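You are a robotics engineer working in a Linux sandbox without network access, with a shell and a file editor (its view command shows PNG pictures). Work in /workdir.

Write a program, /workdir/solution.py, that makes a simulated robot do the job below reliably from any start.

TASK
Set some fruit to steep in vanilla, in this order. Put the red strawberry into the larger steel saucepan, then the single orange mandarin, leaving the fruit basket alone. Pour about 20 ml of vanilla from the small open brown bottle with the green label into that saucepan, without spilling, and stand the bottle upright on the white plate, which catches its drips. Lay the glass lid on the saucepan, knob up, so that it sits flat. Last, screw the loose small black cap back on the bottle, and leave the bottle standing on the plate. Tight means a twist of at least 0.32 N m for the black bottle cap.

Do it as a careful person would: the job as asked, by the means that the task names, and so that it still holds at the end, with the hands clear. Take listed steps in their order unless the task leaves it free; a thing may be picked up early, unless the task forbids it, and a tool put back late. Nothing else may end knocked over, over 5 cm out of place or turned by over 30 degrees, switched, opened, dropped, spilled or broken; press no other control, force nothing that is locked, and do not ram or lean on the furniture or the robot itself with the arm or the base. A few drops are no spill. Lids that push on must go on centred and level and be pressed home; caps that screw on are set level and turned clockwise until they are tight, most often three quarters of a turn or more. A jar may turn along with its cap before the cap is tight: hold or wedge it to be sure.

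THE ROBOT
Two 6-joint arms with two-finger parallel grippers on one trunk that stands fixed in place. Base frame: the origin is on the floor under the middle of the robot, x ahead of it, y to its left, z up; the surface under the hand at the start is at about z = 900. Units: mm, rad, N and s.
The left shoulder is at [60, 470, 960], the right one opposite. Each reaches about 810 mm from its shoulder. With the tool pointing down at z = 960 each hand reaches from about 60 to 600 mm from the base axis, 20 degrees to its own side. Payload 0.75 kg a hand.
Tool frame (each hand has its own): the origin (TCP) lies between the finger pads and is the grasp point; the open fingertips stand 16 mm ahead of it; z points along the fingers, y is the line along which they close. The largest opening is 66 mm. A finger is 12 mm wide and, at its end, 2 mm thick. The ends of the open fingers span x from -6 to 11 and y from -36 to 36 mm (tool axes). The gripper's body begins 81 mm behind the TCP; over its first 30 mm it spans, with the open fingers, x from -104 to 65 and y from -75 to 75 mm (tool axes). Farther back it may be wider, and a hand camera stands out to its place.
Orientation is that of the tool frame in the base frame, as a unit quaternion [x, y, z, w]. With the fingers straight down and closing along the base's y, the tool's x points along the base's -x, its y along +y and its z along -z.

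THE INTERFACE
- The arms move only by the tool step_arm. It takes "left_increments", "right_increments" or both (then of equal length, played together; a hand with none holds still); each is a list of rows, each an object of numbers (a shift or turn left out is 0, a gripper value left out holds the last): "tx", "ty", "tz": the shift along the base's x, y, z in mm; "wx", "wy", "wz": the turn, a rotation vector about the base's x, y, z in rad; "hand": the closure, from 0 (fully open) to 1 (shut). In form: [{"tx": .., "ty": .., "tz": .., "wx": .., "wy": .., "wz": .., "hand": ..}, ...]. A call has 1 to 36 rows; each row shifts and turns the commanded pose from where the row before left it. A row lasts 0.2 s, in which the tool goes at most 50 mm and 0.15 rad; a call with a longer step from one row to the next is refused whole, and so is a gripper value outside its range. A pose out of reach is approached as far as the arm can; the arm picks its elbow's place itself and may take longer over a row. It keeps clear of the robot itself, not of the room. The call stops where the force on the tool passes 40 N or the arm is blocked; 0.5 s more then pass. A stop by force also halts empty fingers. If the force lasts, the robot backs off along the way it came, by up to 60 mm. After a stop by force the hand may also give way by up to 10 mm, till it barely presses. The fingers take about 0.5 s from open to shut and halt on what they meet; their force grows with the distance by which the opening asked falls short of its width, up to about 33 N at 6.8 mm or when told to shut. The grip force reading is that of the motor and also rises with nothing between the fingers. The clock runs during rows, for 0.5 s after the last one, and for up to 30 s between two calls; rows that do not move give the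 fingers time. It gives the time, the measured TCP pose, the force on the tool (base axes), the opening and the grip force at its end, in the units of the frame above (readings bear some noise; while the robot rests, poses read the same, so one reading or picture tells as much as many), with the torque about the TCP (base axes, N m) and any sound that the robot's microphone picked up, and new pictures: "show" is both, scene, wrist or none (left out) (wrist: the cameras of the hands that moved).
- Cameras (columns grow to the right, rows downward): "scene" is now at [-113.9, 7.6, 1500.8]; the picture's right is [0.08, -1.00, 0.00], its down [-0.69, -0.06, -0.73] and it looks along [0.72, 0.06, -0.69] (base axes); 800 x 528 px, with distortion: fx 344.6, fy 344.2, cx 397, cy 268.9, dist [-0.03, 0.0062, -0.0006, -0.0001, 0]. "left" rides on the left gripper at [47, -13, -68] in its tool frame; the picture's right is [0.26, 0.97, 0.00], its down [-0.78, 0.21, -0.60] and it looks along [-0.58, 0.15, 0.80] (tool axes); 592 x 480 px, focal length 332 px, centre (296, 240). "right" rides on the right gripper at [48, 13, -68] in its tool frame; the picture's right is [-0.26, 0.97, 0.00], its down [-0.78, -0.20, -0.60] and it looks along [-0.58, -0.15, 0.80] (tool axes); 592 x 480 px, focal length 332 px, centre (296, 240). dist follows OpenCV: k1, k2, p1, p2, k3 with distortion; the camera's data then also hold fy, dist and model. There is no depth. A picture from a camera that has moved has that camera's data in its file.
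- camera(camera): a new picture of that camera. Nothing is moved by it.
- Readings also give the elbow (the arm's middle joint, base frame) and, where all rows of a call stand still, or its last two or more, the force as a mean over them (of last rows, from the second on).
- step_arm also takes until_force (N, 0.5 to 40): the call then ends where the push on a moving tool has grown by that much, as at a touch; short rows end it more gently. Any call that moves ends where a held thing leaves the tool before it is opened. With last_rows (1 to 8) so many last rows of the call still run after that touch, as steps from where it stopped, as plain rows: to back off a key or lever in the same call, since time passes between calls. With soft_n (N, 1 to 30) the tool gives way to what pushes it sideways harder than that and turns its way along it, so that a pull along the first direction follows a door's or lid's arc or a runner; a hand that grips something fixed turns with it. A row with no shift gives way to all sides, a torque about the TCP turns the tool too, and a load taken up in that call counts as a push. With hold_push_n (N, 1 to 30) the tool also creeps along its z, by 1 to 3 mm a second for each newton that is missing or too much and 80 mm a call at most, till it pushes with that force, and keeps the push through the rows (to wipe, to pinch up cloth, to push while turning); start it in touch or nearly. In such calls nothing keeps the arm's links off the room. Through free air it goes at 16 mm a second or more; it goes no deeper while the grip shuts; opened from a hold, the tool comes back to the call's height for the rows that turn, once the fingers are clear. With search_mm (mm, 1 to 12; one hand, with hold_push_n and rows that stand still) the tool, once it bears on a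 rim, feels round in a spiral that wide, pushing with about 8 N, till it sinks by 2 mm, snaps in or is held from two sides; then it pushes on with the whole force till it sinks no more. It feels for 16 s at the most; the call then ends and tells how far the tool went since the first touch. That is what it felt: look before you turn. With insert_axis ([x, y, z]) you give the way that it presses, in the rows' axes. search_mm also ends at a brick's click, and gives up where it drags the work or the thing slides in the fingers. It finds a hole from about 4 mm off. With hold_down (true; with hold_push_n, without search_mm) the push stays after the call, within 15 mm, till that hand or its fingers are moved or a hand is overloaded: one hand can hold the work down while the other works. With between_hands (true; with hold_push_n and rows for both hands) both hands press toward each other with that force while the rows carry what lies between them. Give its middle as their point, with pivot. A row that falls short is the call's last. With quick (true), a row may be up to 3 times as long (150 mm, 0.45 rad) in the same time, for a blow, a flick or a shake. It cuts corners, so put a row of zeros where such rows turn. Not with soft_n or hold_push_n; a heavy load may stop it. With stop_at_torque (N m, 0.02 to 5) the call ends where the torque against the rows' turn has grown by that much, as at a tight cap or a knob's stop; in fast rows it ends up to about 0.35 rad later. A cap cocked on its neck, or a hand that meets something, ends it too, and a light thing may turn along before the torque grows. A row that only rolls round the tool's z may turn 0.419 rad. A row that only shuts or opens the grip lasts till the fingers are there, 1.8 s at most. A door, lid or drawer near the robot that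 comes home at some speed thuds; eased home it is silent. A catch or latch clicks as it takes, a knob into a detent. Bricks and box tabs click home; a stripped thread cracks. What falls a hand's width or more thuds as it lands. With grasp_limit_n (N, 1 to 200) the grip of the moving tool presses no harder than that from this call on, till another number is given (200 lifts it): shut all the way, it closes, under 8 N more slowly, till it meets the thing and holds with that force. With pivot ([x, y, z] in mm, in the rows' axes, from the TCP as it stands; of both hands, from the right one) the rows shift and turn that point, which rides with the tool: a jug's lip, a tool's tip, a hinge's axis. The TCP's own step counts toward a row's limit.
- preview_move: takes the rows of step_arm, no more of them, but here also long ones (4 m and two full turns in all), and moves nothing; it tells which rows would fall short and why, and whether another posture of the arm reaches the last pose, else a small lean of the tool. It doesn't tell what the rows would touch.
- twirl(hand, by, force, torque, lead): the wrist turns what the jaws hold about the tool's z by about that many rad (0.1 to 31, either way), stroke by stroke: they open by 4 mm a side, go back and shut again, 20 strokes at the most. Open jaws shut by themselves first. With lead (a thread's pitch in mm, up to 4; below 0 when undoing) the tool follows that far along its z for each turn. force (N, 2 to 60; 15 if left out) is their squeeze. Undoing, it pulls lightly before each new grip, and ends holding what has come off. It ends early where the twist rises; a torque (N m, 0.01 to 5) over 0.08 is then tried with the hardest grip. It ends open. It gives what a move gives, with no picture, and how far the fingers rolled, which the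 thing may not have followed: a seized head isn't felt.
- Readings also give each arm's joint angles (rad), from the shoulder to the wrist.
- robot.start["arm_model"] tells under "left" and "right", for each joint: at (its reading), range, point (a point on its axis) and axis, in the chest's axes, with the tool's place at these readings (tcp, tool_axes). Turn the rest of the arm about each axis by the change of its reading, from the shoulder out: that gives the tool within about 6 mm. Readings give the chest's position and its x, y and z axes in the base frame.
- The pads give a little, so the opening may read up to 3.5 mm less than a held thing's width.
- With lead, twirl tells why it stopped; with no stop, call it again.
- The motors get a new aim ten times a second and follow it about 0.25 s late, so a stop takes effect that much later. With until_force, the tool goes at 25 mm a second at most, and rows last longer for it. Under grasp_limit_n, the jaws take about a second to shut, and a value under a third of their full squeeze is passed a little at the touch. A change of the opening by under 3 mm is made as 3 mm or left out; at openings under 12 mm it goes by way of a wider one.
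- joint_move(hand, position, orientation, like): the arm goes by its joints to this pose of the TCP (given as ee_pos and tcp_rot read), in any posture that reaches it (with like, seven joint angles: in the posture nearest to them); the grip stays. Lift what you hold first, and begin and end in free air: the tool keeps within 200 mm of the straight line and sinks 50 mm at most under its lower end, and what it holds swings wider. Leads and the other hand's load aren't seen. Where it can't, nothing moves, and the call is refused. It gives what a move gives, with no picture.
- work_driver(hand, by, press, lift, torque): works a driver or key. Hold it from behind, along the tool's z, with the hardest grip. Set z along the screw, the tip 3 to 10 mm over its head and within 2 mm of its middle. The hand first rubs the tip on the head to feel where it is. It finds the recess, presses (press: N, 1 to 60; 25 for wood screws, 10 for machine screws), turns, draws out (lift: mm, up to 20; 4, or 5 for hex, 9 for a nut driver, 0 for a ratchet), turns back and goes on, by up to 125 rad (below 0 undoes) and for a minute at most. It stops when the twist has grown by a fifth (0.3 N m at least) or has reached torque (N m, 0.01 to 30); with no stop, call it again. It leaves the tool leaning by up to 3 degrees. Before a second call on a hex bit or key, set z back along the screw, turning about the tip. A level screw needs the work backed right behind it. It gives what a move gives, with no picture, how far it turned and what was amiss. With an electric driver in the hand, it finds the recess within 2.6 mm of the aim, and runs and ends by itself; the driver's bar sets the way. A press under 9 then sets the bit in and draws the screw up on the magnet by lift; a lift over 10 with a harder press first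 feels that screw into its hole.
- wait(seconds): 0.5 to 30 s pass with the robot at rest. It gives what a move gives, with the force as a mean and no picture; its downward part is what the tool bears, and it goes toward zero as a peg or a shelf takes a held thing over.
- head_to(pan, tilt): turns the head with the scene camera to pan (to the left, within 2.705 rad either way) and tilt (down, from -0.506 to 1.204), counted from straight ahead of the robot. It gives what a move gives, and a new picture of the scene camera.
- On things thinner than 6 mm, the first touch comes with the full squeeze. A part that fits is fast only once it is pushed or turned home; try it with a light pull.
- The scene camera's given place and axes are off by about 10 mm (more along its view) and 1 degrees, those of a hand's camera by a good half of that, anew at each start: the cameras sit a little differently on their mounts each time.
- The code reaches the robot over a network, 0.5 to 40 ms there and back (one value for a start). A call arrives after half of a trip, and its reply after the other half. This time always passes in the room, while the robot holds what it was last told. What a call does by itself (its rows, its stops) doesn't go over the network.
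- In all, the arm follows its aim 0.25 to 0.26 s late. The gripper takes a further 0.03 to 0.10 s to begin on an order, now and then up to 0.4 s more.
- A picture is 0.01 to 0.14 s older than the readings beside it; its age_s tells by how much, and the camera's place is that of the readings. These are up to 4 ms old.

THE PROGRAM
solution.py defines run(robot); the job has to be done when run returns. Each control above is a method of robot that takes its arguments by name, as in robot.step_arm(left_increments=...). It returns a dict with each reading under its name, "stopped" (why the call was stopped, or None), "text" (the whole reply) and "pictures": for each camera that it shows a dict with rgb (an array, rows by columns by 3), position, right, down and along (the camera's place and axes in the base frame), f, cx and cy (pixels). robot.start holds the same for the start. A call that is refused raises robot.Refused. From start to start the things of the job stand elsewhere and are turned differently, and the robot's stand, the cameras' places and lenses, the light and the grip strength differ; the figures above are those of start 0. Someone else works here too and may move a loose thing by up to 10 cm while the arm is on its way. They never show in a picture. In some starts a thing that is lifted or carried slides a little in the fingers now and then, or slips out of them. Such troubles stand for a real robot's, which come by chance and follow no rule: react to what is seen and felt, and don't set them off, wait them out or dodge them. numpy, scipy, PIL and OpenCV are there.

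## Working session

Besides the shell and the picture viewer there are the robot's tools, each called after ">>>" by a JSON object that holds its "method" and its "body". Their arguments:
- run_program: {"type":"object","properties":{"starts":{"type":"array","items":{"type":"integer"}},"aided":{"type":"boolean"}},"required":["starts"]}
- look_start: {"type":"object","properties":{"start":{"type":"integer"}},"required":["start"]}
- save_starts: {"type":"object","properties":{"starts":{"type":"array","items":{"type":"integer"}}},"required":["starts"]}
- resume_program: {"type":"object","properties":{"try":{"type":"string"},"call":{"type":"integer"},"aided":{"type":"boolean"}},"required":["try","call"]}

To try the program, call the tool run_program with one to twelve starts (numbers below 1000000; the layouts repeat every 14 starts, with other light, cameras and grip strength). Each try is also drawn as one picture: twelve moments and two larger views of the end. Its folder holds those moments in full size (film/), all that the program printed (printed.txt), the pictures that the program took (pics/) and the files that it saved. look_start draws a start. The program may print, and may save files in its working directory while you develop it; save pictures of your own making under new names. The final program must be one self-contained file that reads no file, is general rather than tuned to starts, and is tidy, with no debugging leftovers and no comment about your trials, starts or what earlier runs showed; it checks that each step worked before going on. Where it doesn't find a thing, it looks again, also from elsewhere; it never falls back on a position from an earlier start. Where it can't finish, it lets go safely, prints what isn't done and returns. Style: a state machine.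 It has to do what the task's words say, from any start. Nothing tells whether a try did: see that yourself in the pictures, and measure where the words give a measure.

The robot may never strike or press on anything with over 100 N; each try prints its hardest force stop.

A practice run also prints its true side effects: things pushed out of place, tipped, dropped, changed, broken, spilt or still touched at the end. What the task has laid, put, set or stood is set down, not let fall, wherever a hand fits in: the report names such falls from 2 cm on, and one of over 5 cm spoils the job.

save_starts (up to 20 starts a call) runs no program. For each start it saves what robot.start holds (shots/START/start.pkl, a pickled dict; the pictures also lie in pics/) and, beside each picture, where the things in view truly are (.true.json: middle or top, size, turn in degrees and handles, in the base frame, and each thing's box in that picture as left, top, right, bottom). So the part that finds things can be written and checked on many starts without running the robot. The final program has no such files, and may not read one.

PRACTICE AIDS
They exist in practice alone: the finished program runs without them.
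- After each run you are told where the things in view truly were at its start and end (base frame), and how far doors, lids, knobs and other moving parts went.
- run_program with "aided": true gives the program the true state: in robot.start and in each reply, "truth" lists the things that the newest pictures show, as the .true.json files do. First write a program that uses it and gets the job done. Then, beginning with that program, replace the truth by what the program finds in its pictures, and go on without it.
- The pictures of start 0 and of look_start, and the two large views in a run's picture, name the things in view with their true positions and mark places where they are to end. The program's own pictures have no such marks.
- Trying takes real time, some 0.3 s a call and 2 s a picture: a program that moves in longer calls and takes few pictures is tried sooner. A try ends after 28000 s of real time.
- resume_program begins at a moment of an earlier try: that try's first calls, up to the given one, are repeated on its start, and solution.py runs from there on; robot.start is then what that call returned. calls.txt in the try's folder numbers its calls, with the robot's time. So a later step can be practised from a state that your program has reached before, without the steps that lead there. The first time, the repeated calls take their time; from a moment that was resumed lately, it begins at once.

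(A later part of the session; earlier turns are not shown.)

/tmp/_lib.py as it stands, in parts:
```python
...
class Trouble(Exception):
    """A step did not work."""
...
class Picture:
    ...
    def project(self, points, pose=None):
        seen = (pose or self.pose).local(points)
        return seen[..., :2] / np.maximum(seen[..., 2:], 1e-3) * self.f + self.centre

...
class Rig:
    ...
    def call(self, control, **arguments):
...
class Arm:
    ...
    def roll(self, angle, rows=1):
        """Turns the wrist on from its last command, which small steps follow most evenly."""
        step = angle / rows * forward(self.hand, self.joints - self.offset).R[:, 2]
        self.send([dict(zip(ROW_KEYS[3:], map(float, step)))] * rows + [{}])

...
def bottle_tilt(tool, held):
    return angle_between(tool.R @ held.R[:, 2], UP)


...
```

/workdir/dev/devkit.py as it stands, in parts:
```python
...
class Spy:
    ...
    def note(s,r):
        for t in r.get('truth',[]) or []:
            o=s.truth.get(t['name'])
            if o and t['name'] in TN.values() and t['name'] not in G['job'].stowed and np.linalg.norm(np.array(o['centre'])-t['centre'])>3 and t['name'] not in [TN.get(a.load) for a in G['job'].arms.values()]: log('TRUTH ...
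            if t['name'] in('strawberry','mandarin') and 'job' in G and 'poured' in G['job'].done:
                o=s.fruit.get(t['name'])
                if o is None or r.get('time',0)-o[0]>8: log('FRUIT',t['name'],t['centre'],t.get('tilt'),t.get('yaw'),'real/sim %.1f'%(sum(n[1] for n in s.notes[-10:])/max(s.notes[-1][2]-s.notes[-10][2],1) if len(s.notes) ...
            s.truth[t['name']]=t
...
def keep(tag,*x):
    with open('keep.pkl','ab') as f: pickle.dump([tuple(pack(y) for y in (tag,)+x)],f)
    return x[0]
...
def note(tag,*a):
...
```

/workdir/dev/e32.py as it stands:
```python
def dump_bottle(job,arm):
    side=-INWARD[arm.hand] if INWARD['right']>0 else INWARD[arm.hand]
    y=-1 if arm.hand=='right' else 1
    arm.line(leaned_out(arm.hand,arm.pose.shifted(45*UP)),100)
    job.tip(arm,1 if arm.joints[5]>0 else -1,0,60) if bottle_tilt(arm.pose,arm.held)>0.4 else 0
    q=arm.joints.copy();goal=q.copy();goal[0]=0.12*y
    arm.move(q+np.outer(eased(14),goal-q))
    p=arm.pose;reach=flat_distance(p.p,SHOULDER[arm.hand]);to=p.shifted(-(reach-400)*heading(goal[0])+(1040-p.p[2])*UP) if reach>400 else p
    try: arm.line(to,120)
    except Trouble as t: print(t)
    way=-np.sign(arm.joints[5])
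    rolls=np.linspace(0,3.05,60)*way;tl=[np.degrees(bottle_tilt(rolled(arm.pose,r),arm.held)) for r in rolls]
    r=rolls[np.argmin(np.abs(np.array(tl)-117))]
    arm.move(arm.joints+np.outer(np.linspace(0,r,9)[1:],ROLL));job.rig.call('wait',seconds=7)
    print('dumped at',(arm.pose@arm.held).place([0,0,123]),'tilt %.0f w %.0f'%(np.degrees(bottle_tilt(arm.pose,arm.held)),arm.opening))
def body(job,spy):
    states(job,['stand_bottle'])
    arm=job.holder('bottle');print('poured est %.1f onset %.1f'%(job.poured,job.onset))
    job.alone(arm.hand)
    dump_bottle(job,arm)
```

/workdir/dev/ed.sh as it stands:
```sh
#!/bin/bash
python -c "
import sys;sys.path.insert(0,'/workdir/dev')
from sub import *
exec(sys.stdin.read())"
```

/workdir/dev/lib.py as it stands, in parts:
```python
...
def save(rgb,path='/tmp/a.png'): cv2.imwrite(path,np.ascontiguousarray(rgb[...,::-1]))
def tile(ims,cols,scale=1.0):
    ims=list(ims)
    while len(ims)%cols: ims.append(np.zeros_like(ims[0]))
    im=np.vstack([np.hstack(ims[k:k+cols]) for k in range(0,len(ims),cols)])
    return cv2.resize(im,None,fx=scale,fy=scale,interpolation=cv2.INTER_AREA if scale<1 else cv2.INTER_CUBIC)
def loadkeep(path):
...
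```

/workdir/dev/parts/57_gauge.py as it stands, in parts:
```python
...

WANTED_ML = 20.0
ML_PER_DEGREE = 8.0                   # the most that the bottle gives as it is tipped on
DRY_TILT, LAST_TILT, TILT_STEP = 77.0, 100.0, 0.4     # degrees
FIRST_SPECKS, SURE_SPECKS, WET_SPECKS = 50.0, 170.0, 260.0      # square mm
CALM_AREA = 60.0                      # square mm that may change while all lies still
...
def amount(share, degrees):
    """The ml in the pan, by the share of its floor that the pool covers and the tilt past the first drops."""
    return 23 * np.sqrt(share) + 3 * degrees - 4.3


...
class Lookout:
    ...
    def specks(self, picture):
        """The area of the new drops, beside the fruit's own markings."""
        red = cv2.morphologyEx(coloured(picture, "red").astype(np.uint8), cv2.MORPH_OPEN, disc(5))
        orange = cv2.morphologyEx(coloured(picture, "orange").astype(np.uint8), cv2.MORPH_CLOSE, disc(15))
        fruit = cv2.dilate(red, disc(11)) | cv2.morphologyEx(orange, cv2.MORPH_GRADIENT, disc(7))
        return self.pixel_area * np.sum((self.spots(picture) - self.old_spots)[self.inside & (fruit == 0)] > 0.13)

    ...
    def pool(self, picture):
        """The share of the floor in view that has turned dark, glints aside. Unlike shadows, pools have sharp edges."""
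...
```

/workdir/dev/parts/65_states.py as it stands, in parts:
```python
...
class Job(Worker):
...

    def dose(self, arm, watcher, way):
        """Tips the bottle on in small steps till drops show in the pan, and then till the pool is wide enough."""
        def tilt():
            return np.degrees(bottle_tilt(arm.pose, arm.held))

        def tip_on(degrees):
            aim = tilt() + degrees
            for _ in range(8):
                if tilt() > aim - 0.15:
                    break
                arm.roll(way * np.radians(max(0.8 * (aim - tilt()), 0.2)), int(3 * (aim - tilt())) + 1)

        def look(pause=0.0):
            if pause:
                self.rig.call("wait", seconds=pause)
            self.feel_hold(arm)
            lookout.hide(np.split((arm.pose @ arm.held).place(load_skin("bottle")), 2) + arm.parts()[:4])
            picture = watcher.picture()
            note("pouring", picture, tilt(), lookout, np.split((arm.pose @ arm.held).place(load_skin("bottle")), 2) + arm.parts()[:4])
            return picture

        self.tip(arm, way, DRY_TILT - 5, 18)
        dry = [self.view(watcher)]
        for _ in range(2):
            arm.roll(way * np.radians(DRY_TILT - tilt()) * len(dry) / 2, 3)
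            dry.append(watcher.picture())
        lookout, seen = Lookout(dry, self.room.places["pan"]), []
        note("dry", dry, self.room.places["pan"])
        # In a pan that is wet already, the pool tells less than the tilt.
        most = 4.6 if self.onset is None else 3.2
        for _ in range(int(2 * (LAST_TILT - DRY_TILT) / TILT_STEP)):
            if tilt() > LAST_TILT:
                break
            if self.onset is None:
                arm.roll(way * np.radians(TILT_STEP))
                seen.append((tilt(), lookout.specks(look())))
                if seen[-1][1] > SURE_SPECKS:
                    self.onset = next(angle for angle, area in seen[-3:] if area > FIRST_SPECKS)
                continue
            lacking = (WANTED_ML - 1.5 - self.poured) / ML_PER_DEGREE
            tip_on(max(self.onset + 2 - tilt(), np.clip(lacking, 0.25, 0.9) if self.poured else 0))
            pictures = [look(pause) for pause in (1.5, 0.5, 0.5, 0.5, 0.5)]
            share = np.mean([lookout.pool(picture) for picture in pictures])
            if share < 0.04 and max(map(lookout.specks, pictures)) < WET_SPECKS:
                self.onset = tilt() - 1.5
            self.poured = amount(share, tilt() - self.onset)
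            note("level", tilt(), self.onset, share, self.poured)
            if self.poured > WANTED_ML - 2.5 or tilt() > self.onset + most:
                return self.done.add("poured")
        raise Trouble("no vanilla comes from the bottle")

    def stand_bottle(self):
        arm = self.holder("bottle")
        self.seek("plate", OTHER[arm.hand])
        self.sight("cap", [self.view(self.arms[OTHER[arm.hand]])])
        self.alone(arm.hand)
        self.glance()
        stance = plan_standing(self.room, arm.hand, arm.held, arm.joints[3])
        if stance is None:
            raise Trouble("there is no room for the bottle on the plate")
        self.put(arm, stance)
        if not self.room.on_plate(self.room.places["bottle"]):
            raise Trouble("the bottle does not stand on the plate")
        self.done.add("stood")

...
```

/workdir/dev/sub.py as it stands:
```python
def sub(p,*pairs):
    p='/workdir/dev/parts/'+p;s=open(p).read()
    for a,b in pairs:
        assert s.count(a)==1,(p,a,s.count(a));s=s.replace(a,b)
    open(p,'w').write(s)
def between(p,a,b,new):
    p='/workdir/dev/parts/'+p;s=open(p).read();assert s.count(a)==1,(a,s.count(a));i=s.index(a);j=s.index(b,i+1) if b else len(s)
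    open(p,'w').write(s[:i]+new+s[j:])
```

```bash
cd /workdir/dev; for s in 66 67 68 69 71 72 73 76 77 79; do echo "== $s"; grep -E "level|pouring" ../runs/059_start$s/log.txt | cut -c1-140 | tail -n 40 | grep -E "level"; done; ls ../runs/059_start66; cat devkit.py | head -120
```

```text
== 66
[224 312]   level 86.23700208107786 84.26166838958997 0.1986093748738243 11.876091772025962
[237 322]   level 87.07151569025757 84.26166838958997 0.2557813005696329 15.761751838267521
[248 330]   level 87.59931393572218 84.26166838958997 0.6627880618146565 24.437649845811933
== 67
[228 307]   level 87.60719535497432 85.72980386755579 0.17853737447228984 11.050521600315726
[240 316]   level 88.39169613293484 85.72980386755579 0.4804824064622707 19.62854959304992
== 68
[218 310]   level 86.154750848818 83.94906368280336 0.24178221201528705 13.626473072307494
[230 319]   level 86.83158363750591 83.94906368280336 0.5309462307302233 21.106753044457623
== 69
[233 313]   level 87.00941190836161 85.07122365433223 0.06854876899244025 7.536383324366569
[246 323]   level 88.0060882182092 85.07122365433223 0.29542933259085513 17.005878303244327
[258 331]   level 88.27587443799806 85.07122365433223 0.8074791294375558 25.981716126318382
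== 71
[222 290]   level 89.76915429778303 87.63484331734193 0.16967638784407302 11.57704552084834
[235 300]   level 90.79258941164997 87.63484331734193 0.473856877443096 21.005808768079003
== 72
[197 256]   level 89.55130118371943 87.50732725667704 0.2739035019499946 13.869153710916795
[209 265]   level 90.0631176055149 87.50732725667704 0.603614992659811 21.2366835995202
== 73
[251 332]   level 88.84657992928203 86.57625035999914 0.1852958336796863 12.411569297720874
[264 342]   level 89.67015482710815 86.57625035999914 0.5603300496196661 22.198408677970676
== 76
[224 312]   level 86.56686024577553 84.55868770633847 0.1108228014795416 9.381231141924118
[237 323]   level 87.51191629659364 84.55868770633847 0.5140679929446506 21.05034883407863
== 77
[266 361]   level 89.45317950259884 87.49642655766863 0.07205606422407822 7.744208783934824
[278 370]   level 90.21641412986072 87.49642655766863 0.21902715636286177 14.624040276495386
[289 378]   level 90.72262886186681 87.49642655766863 0.2648287384645186 17.214755046499018
[301 386]   level 91.00067233937254 87.49642655766863 0.35498724180575103 19.916322675792262
== 79
[215 310]   level 85.32899844823861 83.52673693275571 0.04719580799872736 6.103441672100478
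[229 321]   level 86.61842536228728 83.52673693275571 0.7249126023543877 24.557679175547374
calls.txt
film
film.png
keep.pkl
log.txt
map.pkl
pics
printed.txt
solution.py
state_109.pkl
state_123.pkl
state_134.pkl
state_148.pkl
state_253.pkl
state_43.pkl
state_57.pkl
state_60.pkl
state_84.pkl
state_99.pkl
import resource, pickle, os, time, traceback
np.set_printoptions(precision=1,suppress=True,linewidth=200)
TN={'pan':'saucepan','plate':'side plate','lid':'saucepan lid','strawberry':'strawberry','mandarin':'mandarin','bottle':'vanilla extract bottle','cap':'black bottle cap'}
LOG=[];G={}
def log(*a): LOG.append('[%d %.0f] '%(G['spy'].n,G['spy'].last.get('time',0))+' '.join(str(x) for x in a))
def say(*a): log(*a);print(LOG[-1])
class Spy:
    def __init__(s,robot): s.robot=robot;s.start=s.last=robot.start;s.Refused=robot.Refused;s.truth={};s.fruit={};s.n=0;s.note(robot.start);s.notes=[];G['spy']=s;s.npic=0
    def note(s,r):
        for t in r.get('truth',[]) or []:
            o=s.truth.get(t['name'])
            if o and t['name'] in TN.values() and t['name'] not in G['job'].stowed and np.linalg.norm(np.array(o['centre'])-t['centre'])>3 and t['name'] not in [TN.get(a.load) for a in G['job'].arms.values()]: log('TRUTH moved',t['name'],o['centre'],t['centre'],t.get('tilt'),'tcp',[a.pose.p for a in G['job'].arms.values()])
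            if t['name'] in('strawberry','mandarin') and 'job' in G and 'poured' in G['job'].done:
                o=s.fruit.get(t['name'])
                if o is None or r.get('time',0)-o[0]>8: log('FRUIT',t['name'],t['centre'],t.get('tilt'),t.get('yaw'),'real/sim %.1f'%(sum(n[1] for n in s.notes[-10:])/max(s.notes[-1][2]-s.notes[-10][2],1) if len(s.notes)>10 and s.notes[-1][2] and s.notes[-10][2] else 0));s.fruit[t['name']]=(r.get('time',0),)
            s.truth[t['name']]=t
    def __getattr__(s,name):
        def f(**k):
            t0=time.time();r=getattr(s.robot,name)(**k);s.notes.append((name,time.time()-t0,r.get('time')));s.n+=1
            if 'time' in r: s.last=r
            s.note(r)
            if r.get('stopped'): log('STOP',r['stopped'][:95],'spans',[round(span(h,a.pose)) for h,a in G['job'].arms.items()])
            for l in r['text'].split('\n'):
                if 'sound' in l or 'heard' in l: say(l)
            if name=='twirl' or 'search_mm' in k: log(name,' | '.join(l for l in r['text'].split('\n') if not l.startswith(('left_','right_','chest','head','time'))))
            return r
        return f
def keep(tag,*x):
    with open('keep.pkl','ab') as f: pickle.dump([tuple(pack(y) for y in (tag,)+x)],f)
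    return x[0]
def tr(name):
    t=G['spy'].truth.get(TN[name]);return t and (t['centre'],t.get('tilt'))+((t.get('yaw'),) if name=='pan' else ())
def err(a,b): e=a.step_to(b);return '%s %s'%(e[:3],np.degrees(e[3:]))
def rel(hand=None):
    spy=G['spy']
    if not spy.truth: return ''
    spy.camera(camera=hand or [a.hand for a in G['job'].arms.values() if a.load=='cap'][0]);c,b=spy.truth[TN['cap']],spy.truth[TN['bottle']]
    return 'cap-bottle %s tilts %s %s yaws %s %s b %s'%(np.array(c['centre'])-b['centre'],c.get('tilt'),b.get('tilt'),c['yaw'],b['yaw'],b['centre'])
def note(tag,*a):
    if tag=='fit': log('    fit',a[0],a[1],a[2].p,'%.2f %.2f'%a[3:])
    elif tag=='sight':
        log('  sight',a[0],a[2],'truth',tr(a[0]),[getattr(p,'matches',0)*(1 if p.located else -1) for p in a[1]][:2])
        if len(a[1])==1: keep('sight',a[1][0],a[0],a[2],G['spy'].n)
    elif tag=='settled': log('  settled',a[0].hand,err(a[0].pose,a[1]),a[2])
    elif tag=='hold': log('  hold',a[0].load,'w%.1f'%a[0].opening,err(a[0].held,a[2]),'%.2f %.2f'%a[3:],a[1].located,tr(a[0].load));keep('hold',a[1],a[0].load,a[0].mount,a[2],G['spy'].n)
    elif tag=='took': log('  took',a[1],a[0].hand,'w%.1f'%a[0].opening,'tilt %.0f'%np.degrees(angle_between(a[2].down.R[:,2],-UP)),err(a[0].pose,a[2].down))
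    elif tag=='lowered': log('  lowered',a[0].load,err(a[0].pose,a[1].down))
    elif tag=='descended': log('  descended fall %.0f'%a[1].fall,err(a[0].pose,a[1].poses[-1]))
    elif tag=='survey':
        for p in a[0]: keep('survey',p)
    elif tag=='glance':
        log('  glance',a[0],a[1],a[2],'%.2f'%a[3])
    elif tag=='align': log('  align',a[1],a[2].located,err(Pose(a[3]),a[4]),'%.2f %.2f'%a[5:],tr(a[1]));keep('fit',a[2],a[1],a[4],G['spy'].n)
    elif tag=='lid': log('  lid seen',a[1].p-a[2],np.degrees(rotvec(rot(np.cross(UP,a[1].R[:,2])))),'%.2f %.2f'%a[3:],tr('lid'));keep('fit',a[0],'lid',a[1],G['spy'].n)
    elif tag=='mouth':
        log('  mouth',a[2].p,a[2].p-a[1].p,'%.2f %.2f'%a[3:],tr('bottle'))
        for p in a[0]: keep('fit',p,'mouth' if G['job'].capper.load else 'capped',a[2],G['spy'].n)
    elif tag=='dry':
        for p in a[0]: keep('dry',p,a[1],G['spy'].n)
    elif tag=='drew': log('  drew w%.1f'%a[0].opening,err(a[0].pose,a[1].down))
    elif tag=='pouring': log('  pouring tilt %.1f stains %.0f pool %.2f'%(a[1],a[2].specks(a[0]),a[2].pool(a[0])),tr('bottle'));keep('pour',a[0],a[1],a[3],G['spy'].n)
    elif tag=='seating': log('  seating',a[0],rel())
    elif tag=='stroke': log('  stroke q5 %.2f w %.1f twist %.2f -> %.2f'%(a[0].joints[5],a[0].opening,a[1],a[0].twist),rel(a[0].hand),bool(a[2]))
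    elif tag=='state':
        if a[0] in G['until'] or a[0]=='recover' and G.get('strict'): raise Halt
    elif tag=='trouble': log('TROUBLE',*a)
    elif tag=='keep': keep(*a,G['spy'].n)
    else: log(' ',tag,*a)
def pack(x):
    if isinstance(x,Picture): return {**x.__dict__,'grey':None,'tones':{},'pose':(x.pose.p,x.pose.R),'clear':np.packbits(x.clear)}
    return (x.p,x.R) if isinstance(x,Pose) else x
def dump():
    open('log.txt','w').write('\n'.join(LOG)+'\n')
def freeze(x):
    if isinstance(x,(Pose,Speckles,CounterMap,Room)): return ('@',type(x).__name__,freeze(x.__dict__))
    return {k:freeze(v) for k,v in x.items()} if isinstance(x,dict) else x
def thaw(x):
    if isinstance(x,tuple) and len(x)==3 and isinstance(x[0],str) and x[0]=='@':
        c=globals()[x[1]];o=c.__new__(c);o.__dict__.update(thaw(x[2]));return o
    return {k:thaw(v) for k,v in x.items()} if isinstance(x,dict) else x
def save_state(job,state):
    if job.rig.map is None: return
    if not G.get('mapsaved'): G['mapsaved']=1;pickle.dump(freeze(job.rig.map),open('map.pkl','wb'))
    pickle.dump(freeze({'job':{k:v for k,v in job.__dict__.items() if k not in('rig','arms','capper')},'capper':job.capper and job.capper.hand,'readings':{k:v for k,v in job.rig.readings.items() if k not in('pictures','truth')},'arms':{h:{k:v for k,v in a.__dict__.items() if k!='rig'} for h,a in job.arms.items()}}),open('state_%d.pkl'%G['spy'].n,'wb'))
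def load_state(job,run,n):
    d=thaw(pickle.load(open('/workdir/runs/%s/state_%d.pkl'%(run,n),'rb')));job.__dict__.update(d['job']);job.rig.map=thaw(pickle.load(open('/workdir/runs/%s/map.pkl'%run,'rb')))
    job.rig.readings={**d['readings'],**job.rig.readings};G['spy'].n=n
    for h,a in job.arms.items(): a.__dict__.update(d['arms'][h])
    job.capper=job.arms.get(d.get('capper'))
class Halt(Exception): pass
def states(job,until=(),hook=None):
    G['until'],G['hook']=until,hook
    try: job.work()
    except Halt: log('END')
def run(robot):
    spy=Spy(robot);G['job']=job=Job(spy)
    try: body(job,spy)
    except Exception: say(traceback.format_exc()[-900:])
    finally:
        dump();print('sim %.0f s, real %.0f s'%(spy.last.get('time',0),sum(n[1] for n in spy.notes)))
```

```bash
cd /workdir/dev; for s in 66 69 79 67 72; do echo "== $s"; grep -E "level|pouring" ../runs/059_start$s/log.txt | cut -c1-110 | tail -n 24; done; cat v.py; cat pools.py; cat e32.py | tail -12
```

```text
== 66
[202 296]   pouring tilt 82.9 stains 8 pool 0.00 ([585.0, -22.0, 1052.0], 82)
[204 297]   pouring tilt 83.1 stains 13 pool 0.00 ([585.0, -22.0, 1051.0], 83)
[206 298]   pouring tilt 83.7 stains 21 pool 0.00 ([585.0, -22.0, 1052.0], 83)
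[208 300]   pouring tilt 84.1 stains 17 pool 0.00 ([585.0, -22.0, 1052.0], 83)
[210 300]   pouring tilt 84.1 stains 14 pool 0.00 ([585.0, -22.0, 1052.0], 83)
[212 302]   pouring tilt 84.3 stains 226 pool 0.00 ([585.0, -22.0, 1051.0], 84)
[216 307]   pouring tilt 86.2 stains 629 pool 0.15 ([585.0, -23.0, 1049.0], 86)
[218 308]   pouring tilt 86.2 stains 1039 pool 0.19 ([585.0, -23.0, 1049.0], 86)
[220 309]   pouring tilt 86.2 stains 396 pool 0.27 ([585.0, -23.0, 1049.0], 86)
[222 310]   pouring tilt 86.2 stains 322 pool 0.23 ([585.0, -23.0, 1049.0], 86)
[224 312]   pouring tilt 86.2 stains 907 pool 0.15 ([585.0, -23.0, 1049.0], 86)
[224 312]   level 86.23700208107786 84.26166838958997 0.1986093748738243 11.876091772025962
[229 317]   pouring tilt 87.1 stains 1909 pool 0.18 ([584.0, -22.0, 1048.0], 86)
[231 318]   pouring tilt 87.1 stains 2481 pool 0.21 ([584.0, -22.0, 1048.0], 86)
[233 320]   pouring tilt 87.1 stains 1327 pool 0.22 ([584.0, -22.0, 1048.0], 86)
[235 321]   pouring tilt 87.1 stains 1044 pool 0.30 ([584.0, -22.0, 1048.0], 86)
[237 322]   pouring tilt 87.1 stains 1931 pool 0.37 ([584.0, -22.0, 1048.0], 86)
[237 322]   level 87.07151569025757 84.26166838958997 0.2557813005696329 15.761751838267521
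[240 325]   pouring tilt 87.6 stains 1777 pool 0.33 ([585.0, -22.0, 1049.0], 87)
[242 326]   pouring tilt 87.6 stains 2005 pool 0.57 ([585.0, -22.0, 1049.0], 87)
[244 327]   pouring tilt 87.6 stains 1878 pool 0.73 ([585.0, -22.0, 1049.0], 87)
[246 328]   pouring tilt 87.6 stains 793 pool 0.91 ([585.0, -22.0, 1049.0], 87)
[248 330]   pouring tilt 87.6 stains 1271 pool 0.76 ([585.0, -22.0, 1049.0], 87)
[248 330]   level 87.59931393572218 84.26166838958997 0.6627880618146565 24.437649845811933
== 69
[211 298]   pouring tilt 83.5 stains 0 pool 0.00 ([604.0, 157.0, 1050.0], 83)
[213 299]   pouring tilt 84.1 stains 0 pool 0.00 ([604.0, 157.0, 1050.0], 84)
[215 300]   pouring tilt 84.3 stains 1 pool 0.00 ([604.0, 157.0, 1050.0], 84)
[217 301]   pouring tilt 84.6 stains 3 pool 0.00 ([604.0, 157.0, 1050.0], 84)
[219 302]   pouring tilt 85.1 stains 72 pool 0.00 ([604.0, 158.0, 1050.0], 85)
[221 303]   pouring tilt 85.1 stains 315 pool 0.00 ([604.0, 158.0, 1049.0], 85)
[225 309]   pouring tilt 87.0 stains 696 pool 0.01 ([604.0, 157.0, 1048.0], 87)
[227 310]   pouring tilt 87.0 stains 598 pool 0.02 ([604.0, 157.0, 1048.0], 87)
[229 311]   pouring tilt 87.0 stains 654 pool 0.03 ([604.0, 157.0, 1048.0], 87)
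[231 312]   pouring tilt 87.0 stains 803 pool 0.12 ([604.0, 157.0, 1048.0], 87)
[233 313]   pouring tilt 87.0 stains 813 pool 0.16 ([604.0, 157.0, 1048.0], 87)
[233 313]   level 87.00941190836161 85.07122365433223 0.06854876899244025 7.536383324366569
[238 319]   pouring tilt 88.0 stains 986 pool 0.39 ([604.0, 157.0, 1047.0], 88)
[240 320]   pouring tilt 88.0 stains 1153 pool 0.13 ([604.0, 157.0, 1047.0], 88)
[242 321]   pouring tilt 88.0 stains 1179 pool 0.27 ([604.0, 157.0, 1047.0], 88)
[244 322]   pouring tilt 88.0 stains 1052 pool 0.32 ([604.0, 157.0, 1047.0], 88)
[246 323]   pouring tilt 88.0 stains 1184 pool 0.37 ([604.0, 157.0, 1047.0], 88)
[246 323]   level 88.0060882182092 85.07122365433223 0.29542933259085513 17.005878303244327
[250 327]   pouring tilt 88.3 stains 1681 pool 0.76 ([604.0, 158.0, 1047.0], 88)
[252 328]   pouring tilt 88.3 stains 877 pool 0.83 ([604.0, 158.0, 1047.0], 88)
[254 329]   pouring tilt 88.3 stains 1979 pool 0.73 ([604.0, 158.0, 1047.0], 88)
[256 330]   pouring tilt 88.3 stains 374 pool 0.86 ([604.0, 158.0, 1047.0], 88)
[258 331]   pouring tilt 88.3 stains 408 pool 0.86 ([604.0, 158.0, 1047.0], 88)
[258 331]   level 88.27587443799806 85.07122365433223 0.8074791294375558 25.981716126318382
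== 79
[181 290]   pouring tilt 80.1 stains 0 pool 0.00 ([593.0, -113.0, 1053.0], 79)
[183 291]   pouring tilt 80.5 stains 0 pool 0.00 ([593.0, -113.0, 1052.0], 80)
[185 292]   pouring tilt 81.1 stains 3 pool 0.00 ([593.0, -113.0, 1052.0], 80)
[187 293]   pouring tilt 81.7 stains 8 pool 0.00 ([593.0, -113.0, 1052.0], 81)
[189 294]   pouring tilt 81.7 stains 5 pool 0.00 ([593.0, -113.0, 1052.0], 81)
[191 295]   pouring tilt 82.3 stains 4 pool 0.01 ([593.0, -113.0, 1052.0], 82)
[193 296]   pouring tilt 82.3 stains 1 pool 0.00 ([593.0, -113.0, 1052.0], 82)
[195 297]   pouring tilt 83.0 stains 33 pool 0.00 ([593.0, -113.0, 1051.0], 82)
[197 298]   pouring tilt 83.0 stains 98 pool 0.00 ([593.0, -112.0, 1051.0], 82)
[199 299]   pouring tilt 83.5 stains 38 pool 0.01 ([593.0, -112.0, 1051.0], 83)
[201 300]   pouring tilt 83.5 stains 154 pool 0.01 ([593.0, -112.0, 1051.0], 83)
[203 301]   pouring tilt 84.0 stains 382 pool 0.01 ([593.0, -112.0, 1051.0], 83)
[207 306]   pouring tilt 85.5 stains 485 pool 0.04 ([593.0, -112.0, 1050.0], 85)
[209 307]   pouring tilt 85.5 stains 345 pool 0.08 ([593.0, -112.0, 1050.0], 85)
[211 308]   pouring tilt 85.4 stains 409 pool 0.04 ([593.0, -112.0, 1050.0], 85)
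[213 309]   pouring tilt 85.3 stains 524 pool 0.04 ([593.0, -112.0, 1050.0], 85)
[215 310]   pouring tilt 85.3 stains 483 pool 0.04 ([593.0, -112.0, 1050.0], 85)
[215 310]   level 85.32899844823861 83.52673693275571 0.04719580799872736 6.103441672100478
[221 317]   pouring tilt 86.5 stains 753 pool 0.63 ([593.0, -112.0, 1049.0], 86)
[223 318]   pouring tilt 86.6 stains 416 pool 0.77 ([593.0, -112.0, 1049.0], 86)
[225 319]   pouring tilt 86.6 stains 510 pool 0.75 ([593.0, -112.0, 1049.0], 86)
[227 320]   pouring tilt 86.6 stains 656 pool 0.65 ([593.0, -112.0, 1049.0], 86)
[229 321]   pouring tilt 86.6 stains 320 pool 0.83 ([593.0, -112.0, 1049.0], 86)
[229 321]   level 86.61842536228728 83.52673693275571 0.7249126023543877 24.557679175547374
== 67
[194 286]   pouring tilt 82.1 stains 0 pool 0.00 ([611.0, 25.0, 1072.0], 82)
[196 287]   pouring tilt 82.6 stains 0 pool 0.00 ([611.0, 26.0, 1071.0], 82)
[198 288]   pouring tilt 82.6 stains 0 pool 0.00 ([611.0, 26.0, 1072.0], 82)
[200 289]   pouring tilt 83.3 stains 1 pool 0.00 ([610.0, 26.0, 1068.0], 83)
[202 290]   pouring tilt 83.6 stains 0 pool 0.00 ([610.0, 26.0, 1069.0], 83)
[204 291]   pouring tilt 83.8 stains 3 pool 0.00 ([610.0, 25.0, 1070.0], 83)
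[206 292]   pouring tilt 83.8 stains 0 pool 0.00 ([610.0, 25.0, 1070.0], 83)
[208 293]   pouring tilt 84.4 stains 0 pool 0.00 ([610.0, 25.0, 1070.0], 84)
[210 294]   pouring tilt 84.7 stains 0 pool 0.00 ([610.0, 25.0, 1071.0], 84)
[212 295]   pouring tilt 85.2 stains 0 pool 0.00 ([610.0, 26.0, 1070.0], 85)
[214 296]   pouring tilt 85.5 stains 0 pool 0.00 ([610.0, 25.0, 1071.0], 85)
[216 297]   pouring tilt 85.7 stains 201 pool 0.00 ([610.0, 26.0, 1072.0], 85)
[220 302]   pouring tilt 87.6 stains 845 pool 0.06 ([610.0, 25.0, 1072.0], 87)
[222 304]   pouring tilt 87.6 stains 887 pool 0.11 ([610.0, 25.0, 1073.0], 87)
[224 305]   pouring tilt 87.6 stains 950 pool 0.17 ([610.0, 25.0, 1073.0], 87)
[226 306]   pouring tilt 87.6 stains 781 pool 0.30 ([610.0, 25.0, 1073.0], 87)
[228 307]   pouring tilt 87.6 stains 902 pool 0.25 ([610.0, 25.0, 1074.0], 87)
[228 307]   level 87.60719535497432 85.72980386755579 0.17853737447228984 11.050521600315726
[232 312]   pouring tilt 88.4 stains 1408 pool 0.33 ([610.0, 24.0, 1076.0], 88)
[234 313]   pouring tilt 88.4 stains 1289 pool 0.24 ([610.0, 24.0, 1076.0], 88)
[236 314]   pouring tilt 88.4 stains 1148 pool 0.43 ([610.0, 24.0, 1077.0], 88)
[238 315]   pouring tilt 88.4 stains 673 pool 0.69 ([610.0, 24.0, 1077.0], 88)
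[240 316]   pouring tilt 88.4 stains 772 pool 0.71 ([610.0, 24.0, 1077.0], 88)
[240 316]   level 88.39169613293484 85.72980386755579 0.4804824064622707 19.62854959304992
== 72
[162 234]   pouring tilt 84.3 stains 0 pool 0.00 ([631.0, 314.0, 1052.0], 84)
[164 235]   pouring tilt 84.7 stains 0 pool 0.00 ([631.0, 314.0, 1051.0], 84)
[166 236]   pouring tilt 84.8 stains 0 pool 0.00 ([631.0, 314.0, 1051.0], 84)
[168 237]   pouring tilt 85.4 stains 0 pool 0.00 ([631.0, 314.0, 1051.0], 85)
[170 238]   pouring tilt 85.8 stains 2 pool 0.00 ([631.0, 314.0, 1051.0], 85)
[172 239]   pouring tilt 85.9 stains 3 pool 0.00 ([631.0, 314.0, 1051.0], 85)
[174 240]   pouring tilt 86.3 stains 9 pool 0.00 ([631.0, 314.0, 1051.0], 86)
[176 242]   pouring tilt 86.8 stains 0 pool 0.00 ([631.0, 314.0, 1049.0], 86)
[178 242]   pouring tilt 87.1 stains 6 pool 0.00 ([631.0, 314.0, 1049.0], 87)
[180 244]   pouring tilt 87.3 stains 6 pool 0.03 ([631.0, 314.0, 1049.0], 87)
[182 244]   pouring tilt 87.5 stains 168 pool 0.04 ([631.0, 314.0, 1049.0], 87)
[184 246]   pouring tilt 87.6 stains 213 pool 0.01 ([631.0, 313.0, 1049.0], 87)
[189 252]   pouring tilt 89.5 stains 359 pool 0.26 ([631.0, 314.0, 1049.0], 89)
[191 253]   pouring tilt 89.5 stains 330 pool 0.12 ([631.0, 314.0, 1049.0], 89)
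[193 254]   pouring tilt 89.5 stains 239 pool 0.20 ([631.0, 314.0, 1049.0], 89)
[195 255]   pouring tilt 89.6 stains 505 pool 0.17 ([631.0, 314.0, 1049.0], 89)
[197 256]   pouring tilt 89.6 stains 317 pool 0.61 ([631.0, 314.0, 1049.0], 89)
[197 256]   level 89.55130118371943 87.50732725667704 0.2739035019499946 13.869153710916795
[201 260]   pouring tilt 90.1 stains 521 pool 0.26 ([631.0, 314.0, 1049.0], 90)
[203 262]   pouring tilt 90.1 stains 451 pool 0.42 ([631.0, 314.0, 1049.0], 90)
[205 263]   pouring tilt 90.1 stains 572 pool 0.76 ([631.0, 314.0, 1049.0], 90)
[207 264]   pouring tilt 90.1 stains 668 pool 0.75 ([631.0, 314.0, 1049.0], 90)
[209 265]   pouring tilt 90.1 stains 269 pool 0.81 ([631.0, 314.0, 1049.0], 90)
[209 265]   level 90.0631176055149 87.50732725667704 0.603614992659811 21.2366835995202
from lib import *
import sys
def draw(p,outline,pose,im=None,col=(255,0,255),gamma=0.6):
    if im is None: im=(255*(p.rgb/255.)**gamma).astype(np.uint8)
    for n,pts,_,_ in outline(pose.local(p.pose.p)):
        for q in p.project(pose.place(pts)):
            if np.all(np.abs(q)<2000): cv2.circle(im,tuple(int(round(v)) for v in q),1,col,-1)
    return im
def show(k):
    p=k[1]
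    if k[0]=='sight' and k[3] is not None: im=draw(p,KINDS[k[2]].outline,Pose(k[3]))
    elif k[0]=='fit': im=draw(p,mouth_outline if k[2]=='mouth' else capped_outline if k[2]=='capped' else KINDS[k[2]].outline,k[3])
    elif k[0]=='hold': p=copy.copy(p);p.pose=k[3];im=draw(p,KINDS[k[2]].outline,k[4])
    else: im=(255*(p.rgb/255.)**0.6).astype(np.uint8)
    im=cv2.resize(im,(592,480));cv2.putText(im,'%s %s'%(k[0],k[-1] if isinstance(k[-1],int) else ''),(5,20),0,0.7,(255,255,0),2);return im
if __name__=='__main__':
    ims=[]
    for a in sys.argv[3:]:
        run,ns=a.split(':');K=loadkeep(glob.glob('/workdir/runs/%s*/keep.pkl'%run)[0])
        for n in ns.split(','):
            ims+=[show(k) for k in K if (k[0]==n if n.isalpha() else isinstance(k[-1],int) and k[-1]==int(n))][:(9 if n.isalpha() else 1)]
    save(tile(ims,int(sys.argv[1]),float(sys.argv[2])))
from pics import *
import sys
rows=[]
for d in sorted(sum([glob.glob('/workdir/runs/%s*'%a) for a in sys.argv[1:]],[])):
    run=os.path.basename(d);f=[x for x in rawpics(run) if x[1]!='scene'][-1];p=load(f[2])
    g=cv2.GaussianBlur(p.grey,(0,0),2);c=cv2.HoughCircles(g.astype(np.uint8),cv2.HOUGH_GRADIENT,1,300,param1=60,param2=20,minRadius=95,maxRadius=125)
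    c=np.clip(c[0,0,:2].astype(int),110,[480,370]) if c is not None else (296,240)
    rows.append(label(p.rgb[c[1]-110:c[1]+110,c[0]-110:c[0]+110],run[4:]))
save(tile(rows,5 if len(rows)<11 else 6,0.9))
    try: arm.line(to,120)
    except Trouble as t: print(t)
    way=-np.sign(arm.joints[5])
    rolls=np.linspace(0,3.05,60)*way;tl=[np.degrees(bottle_tilt(rolled(arm.pose,r),arm.held)) for r in rolls]
    r=rolls[np.argmin(np.abs(np.array(tl)-117))]
    arm.move(arm.joints+np.outer(np.linspace(0,r,9)[1:],ROLL));job.rig.call('wait',seconds=7)
    print('dumped at',(arm.pose@arm.held).place([0,0,123]),'tilt %.0f w %.0f'%(np.degrees(bottle_tilt(arm.pose,arm.held)),arm.opening))
def body(job,spy):
    states(job,['stand_bottle'])
    arm=job.holder('bottle');print('poured est %.1f onset %.1f'%(job.poured,job.onset))
    job.alone(arm.hand)
    dump_bottle(job,arm)
```

```bash
cd /workdir/dev; cat > t70.py <<'E'
from lib import *
import sys
rows=[]
for run in sys.argv[2:]:
    K=loadkeep(glob.glob('/workdir/runs/%s*/keep.pkl'%run)[0])
    dry=[k for k in K if k[0]=='dry'];pan=dry[-1][2];c=dry[-1][1].project((pan+[0,0,20])[None])[0].astype(int)
    P=[k for k in K if k[0]=='pour'][-int(sys.argv[1]):]+[k for k in K if k[0]=='after']
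    for k in P:
        im=np.pad(k[1].rgb,((120,120),(120,120),(0,0)))[c[1]:c[1]+240,c[0]:c[0]+240].copy()
        cv2.putText(im,'%s %s'%(run[9:],'%.1f'%k[2] if k[0]=='pour' else 'after'),(3,16),0,0.55,(255,255,0),2);rows.append(im)
save(tile(rows,int(sys.argv[1])+1,0.75))
E
python t70.py 7 059_start66 059_start69 059_start79 059_start72 059_start67 059_start77; grep -h dumped ../runs/059_start*/printed.txt
```

```text
dumped at [ 420.4 -548.9 1017.8] tilt 117 w 47
dumped at [ 434.  -555.9 1000.2] tilt 117 w 47
dumped at [ 422.6 -554.4 1020.6] tilt 118 w 45
dumped at [ 415.1  573.8 1014.8] tilt 117 w 47
dumped at [ 420.7  548.1 1020. ] tilt 118 w 47
dumped at [ 425.7  574.8 1015.8] tilt 118 w 47
dumped at [ 427.4 -552.7 1017.3] tilt 116 w 47
dumped at [ 430.9 -549.2 1024.3] tilt 116 w 47
dumped at [ 431.3 -551.5 1023. ] tilt 117 w 47
dumped at [ 427.4 -583.7 1021.6] tilt 117 w 47
```

View /tmp/a.png

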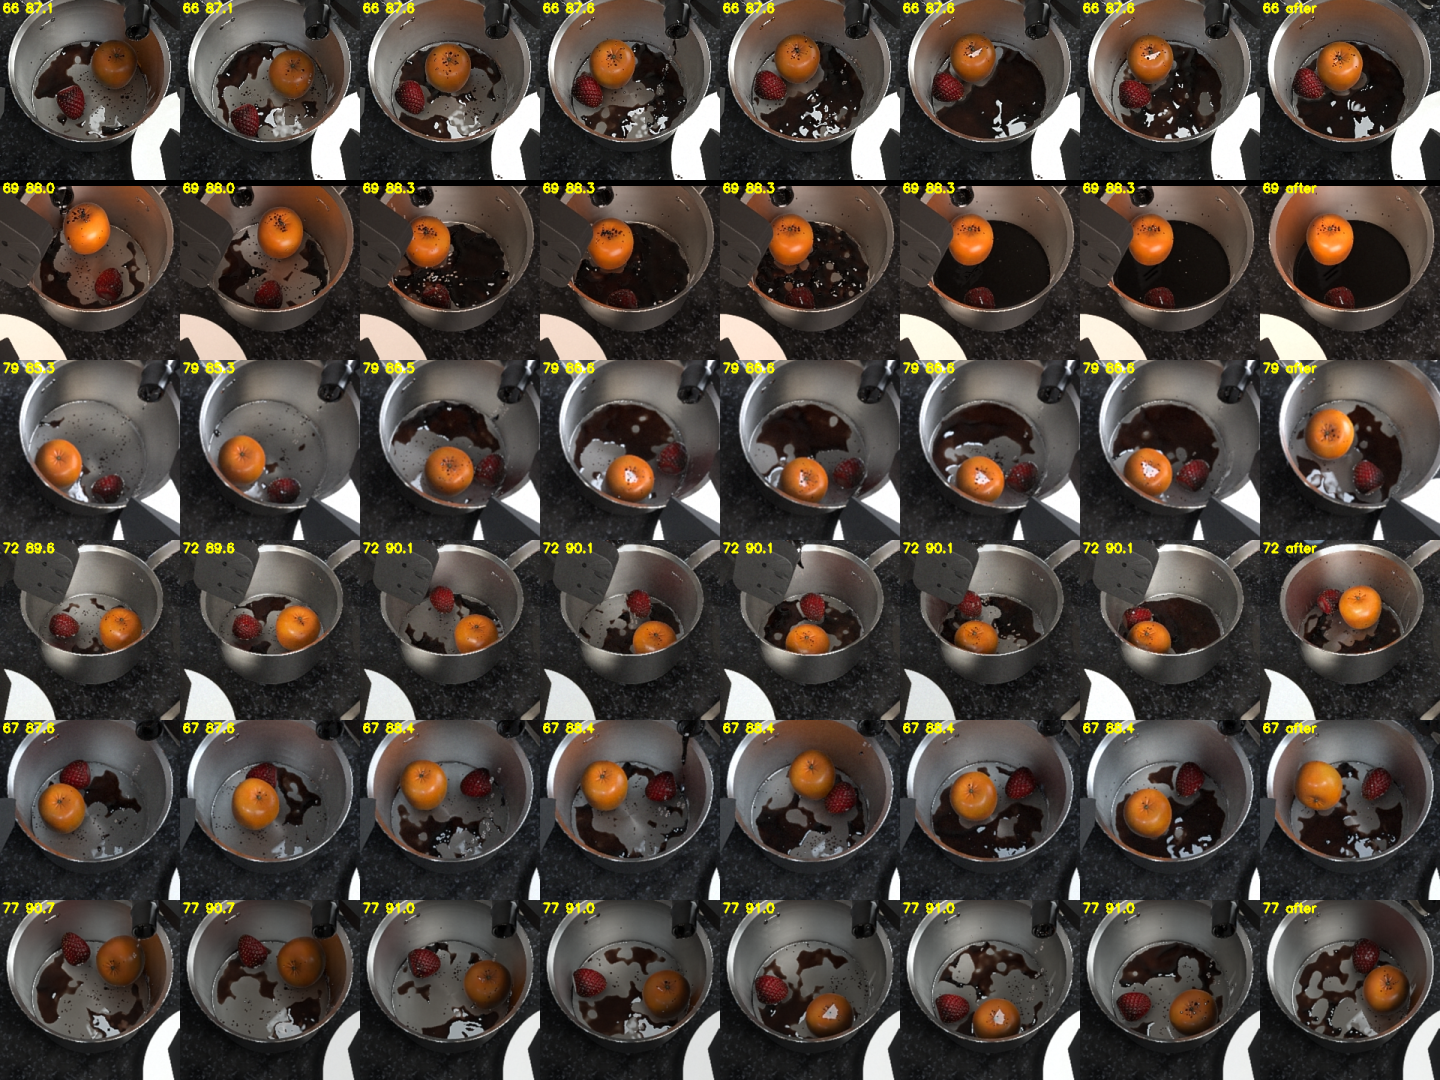

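```bash
cd /workdir/dev; grep -n "def roll" -A16 parts/50_arms.py; grep -n "def move" -A42 parts/50_arms.py; grep -n "def feel_hold" -A14 parts/60_job.py; grep -n "poured\|onset" parts/*.py | grep -v "^parts/65_states.py:2[6-9]"
```

```text
255:    def roll(self, angle, rows=1):
256-        """Turns the wrist on from its last command, which small steps follow most evenly."""
257-        step = angle / rows * forward(self.hand, self.joints - self.offset).R[:, 2]
258-        self.send([dict(zip(ROW_KEYS[3:], map(float, step)))] * rows + [{}])
259-
260-    def grip(self, opening, force=200, rows=3):
261-        """Opens or shuts the fingers; returns the opening at which they come to rest."""
262-        closure = float(np.clip(1 - opening / MAX_OPENING, 0, 1))
263-        for _ in range(2):
264-            if not self.send([{"hand": closure}] + [{}] * rows, grasp_limit_n=force):
265-                break
266-        return self.opening
267-
268-
189:    def move(self, path):
190-        """Plays a path. An outstretched arm is often stopped by its own friction: it then goes on,
191-        with shoulder and elbow taking turns, for as long as that gets it further."""
192-        path, in_vain, least_gap = np.array(path), 0, np.inf
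193-        stopped = self.play(path)
194-        while stopped:
195-            gaps = np.abs(path - self.joints).sum(1)
196-            ahead = np.abs(np.diff(path[gaps.argmin():], axis=0)).sum() + gaps.min()
197-            in_vain = in_vain + 1 if ahead > least_gap - 0.01 else 0
198-            if "force" not in stopped or span(self.hand, self.pose) < 530 or in_vain > 2:
199-                raise Trouble(f"the {self.hand} arm was stopped: {stopped}")
200-            if gaps[-1] < 0.03:
201-                return
202-            path, least_gap = path[min(gaps.argmin() + 1, len(path) - 1):], min(ahead, least_gap)
203-            stopped = self.play(self.stairs(path), by_turns=True)
204-
205-    def rows_for(self, goal, speed):
206-        step = self.pose.step_to(goal)
207-        return int(max(np.linalg.norm(step[:3]) / (0.2 * speed), np.linalg.norm(step[3:]) * 700 / speed)) + 1
208-
209-    def arc_to(self, goal, speed, rise=0.0):
210-        """The joints' shortest way to the pose, with the shoulder raised by rise in its middle."""
211-        start, end = self.joints, self.solve(goal)
212-        count = max(self.rows_for(goal, speed), int((np.abs(end - start) * JOINT_PACE).max() / speed))
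213-        shares = eased(count + int(rise * 2000 / speed))[:, None]
214-        bump = np.sqrt(np.abs(np.sin(np.pi * shares))) * rise * np.array([0, -1, 0, 0, 0, 0])
215-        return np.clip(start + shares * (end - start) + bump, JOINT_LOW - 0.15, JOINT_HIGH + 0.03)
216-
217-    def swing(self, goal, speed=200):
218-        self.move(self.arc_to(goal, speed))
219-
220-    def line_to(self, goal, speed):
221-        start = self.pose
222-        step = start.step_to(goal)
223-        return [self.solve(start.nudged(share * step)) for share in eased(self.rows_for(goal, speed))]
224-
225-    def through(self, poses, speed):
226-        """The joint angles along straight lines through the poses, at an even pace."""
227-        corners = np.array([self.joints] + [self.solve(pose) for pose in poses])
228-        places = np.array([self.pose.p] + [pose.p for pose in poses])
229-        lengths = np.r_[0, np.cumsum(np.linalg.norm(np.diff(places, axis=0), axis=1) + 1e-3)]
230-        at = lengths[-1] * eased(int(lengths[-1] / (0.2 * speed)) + 1)
231-        return np.transpose([np.interp(at, lengths, angles) for angles in corners.T])
153:    def feel_hold(self, arm):
154-        if not self.still_holds(arm):
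155-            raise Trouble(f"the {arm.load} has left the fingers")
156-
157-    def check_hold(self, arm):
158-        """Makes sure that the thing is still in the fingers, and sees how it sits there."""
159-        self.feel_hold(arm)
160-        picture, kind, grip = arm.look(), KINDS[arm.load], GRIPS[arm.load]
161-        if arm.load in FRUIT:
162-            return
163-        picture.pose = arm.mount
164-        down = -UP @ arm.pose.R * [1, 0, 1]
165-        play = about(np.diag([1.5, 0.6, 1.5, 0.01, grip.swivel, 0.01]), arm.held.place(grip.height * UP), arm.held.p)
166-        needed = 0.75 if arm.load == "cap" else 0.55
167-        for guess in [arm.held.shifted(slide * down) for slide in np.arange(0, min(grip.height - 3, 40), 9)]:
parts/65_states.py:19:STEPS = {"poured": "pour the vanilla", "stood": "stand the bottle on the plate",
parts/65_states.py:32:        self.onset = None                           # the bottle's tilt at which the vanilla began to run
parts/65_states.py:33:        self.poured = 0.0                           # ml
parts/65_states.py:52:            return "take_bottle" if "bottle" not in loads else "stand_bottle" if "poured" in self.done else "pour"
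parts/65_states.py:664:        print("Not done: " + "; ".join(undone) + "." if undone else f"Done, with about {self.poured:.0f} ml poured.")
```

```bash
cd /workdir/dev; cp parts/65_states.py /tmp/65_before_pulse.py; cp parts/57_gauge.py /tmp/57_before_pulse.py; mkdir -p old; cp /tmp/*_before_pulse.py old/; ./ed.sh <<'E'
between('65_states.py','    def dose(self, arm, watcher, way):','        def look(pause=0.0):','''    def dose(self, arm, watcher, way):
        """Tips the bottle on till drops show in the pan, and then adds dash after dash till the pool is wide enough."""
        def tilt():
            return np.degrees(bottle_tilt(arm.pose, arm.held))

        def dash(degrees):
            """Tips the bottle by so much for a moment, and takes it back so far that nothing runs."""
            arm.roll(way * np.radians(degrees), int(degrees) + 1)
            deepest = tilt()
            self.rig.call("wait", seconds=DASH_SECONDS)
            arm.roll(-way * np.radians(TILT_BACK), 3)
            return deepest

''')
between('65_states.py','        # In a pan that is wet already, the pool tells less than the tilt.','    def stand_bottle(self):','''        # In a pan that is wet already, the pool tells less than the tilt.
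        most = 5.5 if self.onset is None else 3.5
        while self.onset is None:
            if tilt() > LAST_TILT or len(seen) > 2 * (LAST_TILT - DRY_TILT) / TILT_STEP:
                raise Trouble("no vanilla comes from the bottle")
            arm.roll(way * np.radians(TILT_STEP))
            seen.append((tilt(), lookout.specks(look())))
            if seen[-1][1] > SURE_SPECKS:
                self.onset = next(angle for angle, area in seen[-3:] if area > FIRST_SPECKS)
        ahead = self.onset + FIRST_DASH - tilt()
        for _ in range(int((LAST_TILT - DRY_TILT) / TILT_STEP)):
            deepest = dash(ahead)
            pictures = [look(0.5) for _ in range(7)]
            share = np.mean([lookout.pool(picture) for picture in pictures])
            if share < 0.04 and max(map(lookout.specks, pictures)) < WET_SPECKS:
                self.onset = deepest - 1.5
            self.poured = amount(share, deepest - self.onset)
            note("level", deepest, self.onset, share, self.poured)
            if self.poured > ENOUGH_ML or deepest > self.onset + most:
                return self.done.add("poured")
            if deepest > LAST_TILT:
                break
            ahead = TILT_BACK + np.clip((WANTED_ML - self.poured) / ML_PER_DEGREE, 0.3, 0.9)
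        raise Trouble("no vanilla comes from the bottle")

''')
sub('57_gauge.py',('WANTED_ML = 20.0\n','WANTED_ML, ENOUGH_ML = 20.0, 18.0\n'),('ML_PER_DEGREE = 8.0 ','ML_PER_DEGREE = 10.0'),
('FIRST_SPECKS, SURE','FIRST_DASH, TILT_BACK = 2.3, 4.0      # degrees\nDASH_SECONDS = 1.0\nFIRST_SPECKS, SURE'),
('23 * np.sqrt(share) + 3 * degrees - 4.3','25 * np.sqrt(share) + 0.8 * degrees'))
E
./exp.sh e32.py; sed -n 245,300p parts/65_states.py
```

```text
        shares = eased(int(np.degrees(abs(roll)) / (0.2 * speed)) + 1)
        arm.move(arm.joints + np.outer(shares * roll, ROLL))

    def dose(self, arm, watcher, way):
        """Tips the bottle on till drops show in the pan, and then adds dash after dash till the pool is wide enough."""
        def tilt():
            return np.degrees(bottle_tilt(arm.pose, arm.held))

        def dash(degrees):
            """Tips the bottle by so much for a moment, and takes it back so far that nothing runs."""
            arm.roll(way * np.radians(degrees), int(degrees) + 1)
            deepest = tilt()
            self.rig.call("wait", seconds=DASH_SECONDS)
            arm.roll(-way * np.radians(TILT_BACK), 3)
            return deepest

        def look(pause=0.0):
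            if pause:
                self.rig.call("wait", seconds=pause)
            self.feel_hold(arm)
            lookout.hide(np.split((arm.pose @ arm.held).place(load_skin("bottle")), 2) + arm.parts()[:4])
            picture = watcher.picture()
            note("pouring", picture, tilt(), lookout, np.split((arm.pose @ arm.held).place(load_skin("bottle")), 2) + arm.parts()[:4])
            return picture

        self.tip(arm, way, DRY_TILT - 5, 18)
        dry = [self.view(watcher)]
        for _ in range(2):
            arm.roll(way * np.radians(DRY_TILT - tilt()) * len(dry) / 2, 3)
            dry.append(watcher.picture())
        lookout, seen = Lookout(dry, self.room.places["pan"]), []
        note("dry", dry, self.room.places["pan"])
        # In a pan that is wet already, the pool tells less than the tilt.
        most = 5.5 if self.onset is None else 3.5
        while self.onset is None:
            if tilt() > LAST_TILT or len(seen) > 2 * (LAST_TILT - DRY_TILT) / TILT_STEP:
                raise Trouble("no vanilla comes from the bottle")
            arm.roll(way * np.radians(TILT_STEP))
            seen.append((tilt(), lookout.specks(look())))
            if seen[-1][1] > SURE_SPECKS:
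                self.onset = next(angle for angle, area in seen[-3:] if area > FIRST_SPECKS)
        ahead = self.onset + FIRST_DASH - tilt()
        for _ in range(int((LAST_TILT - DRY_TILT) / TILT_STEP)):
            deepest = dash(ahead)
            pictures = [look(0.5) for _ in range(7)]
            share = np.mean([lookout.pool(picture) for picture in pictures])
            if share < 0.04 and max(map(lookout.specks, pictures)) < WET_SPECKS:
                self.onset = deepest - 1.5
            self.poured = amount(share, deepest - self.onset)
            note("level", deepest, self.onset, share, self.poured)
            if self.poured > ENOUGH_ML or deepest > self.onset + most:
                return self.done.add("poured")
            if deepest > LAST_TILT:
                break
            ahead = TILT_BACK + np.clip((WANTED_ML - self.poured) / ML_PER_DEGREE, 0.3, 0.9)
        raise Trouble("no vanilla comes from the bottle")
```

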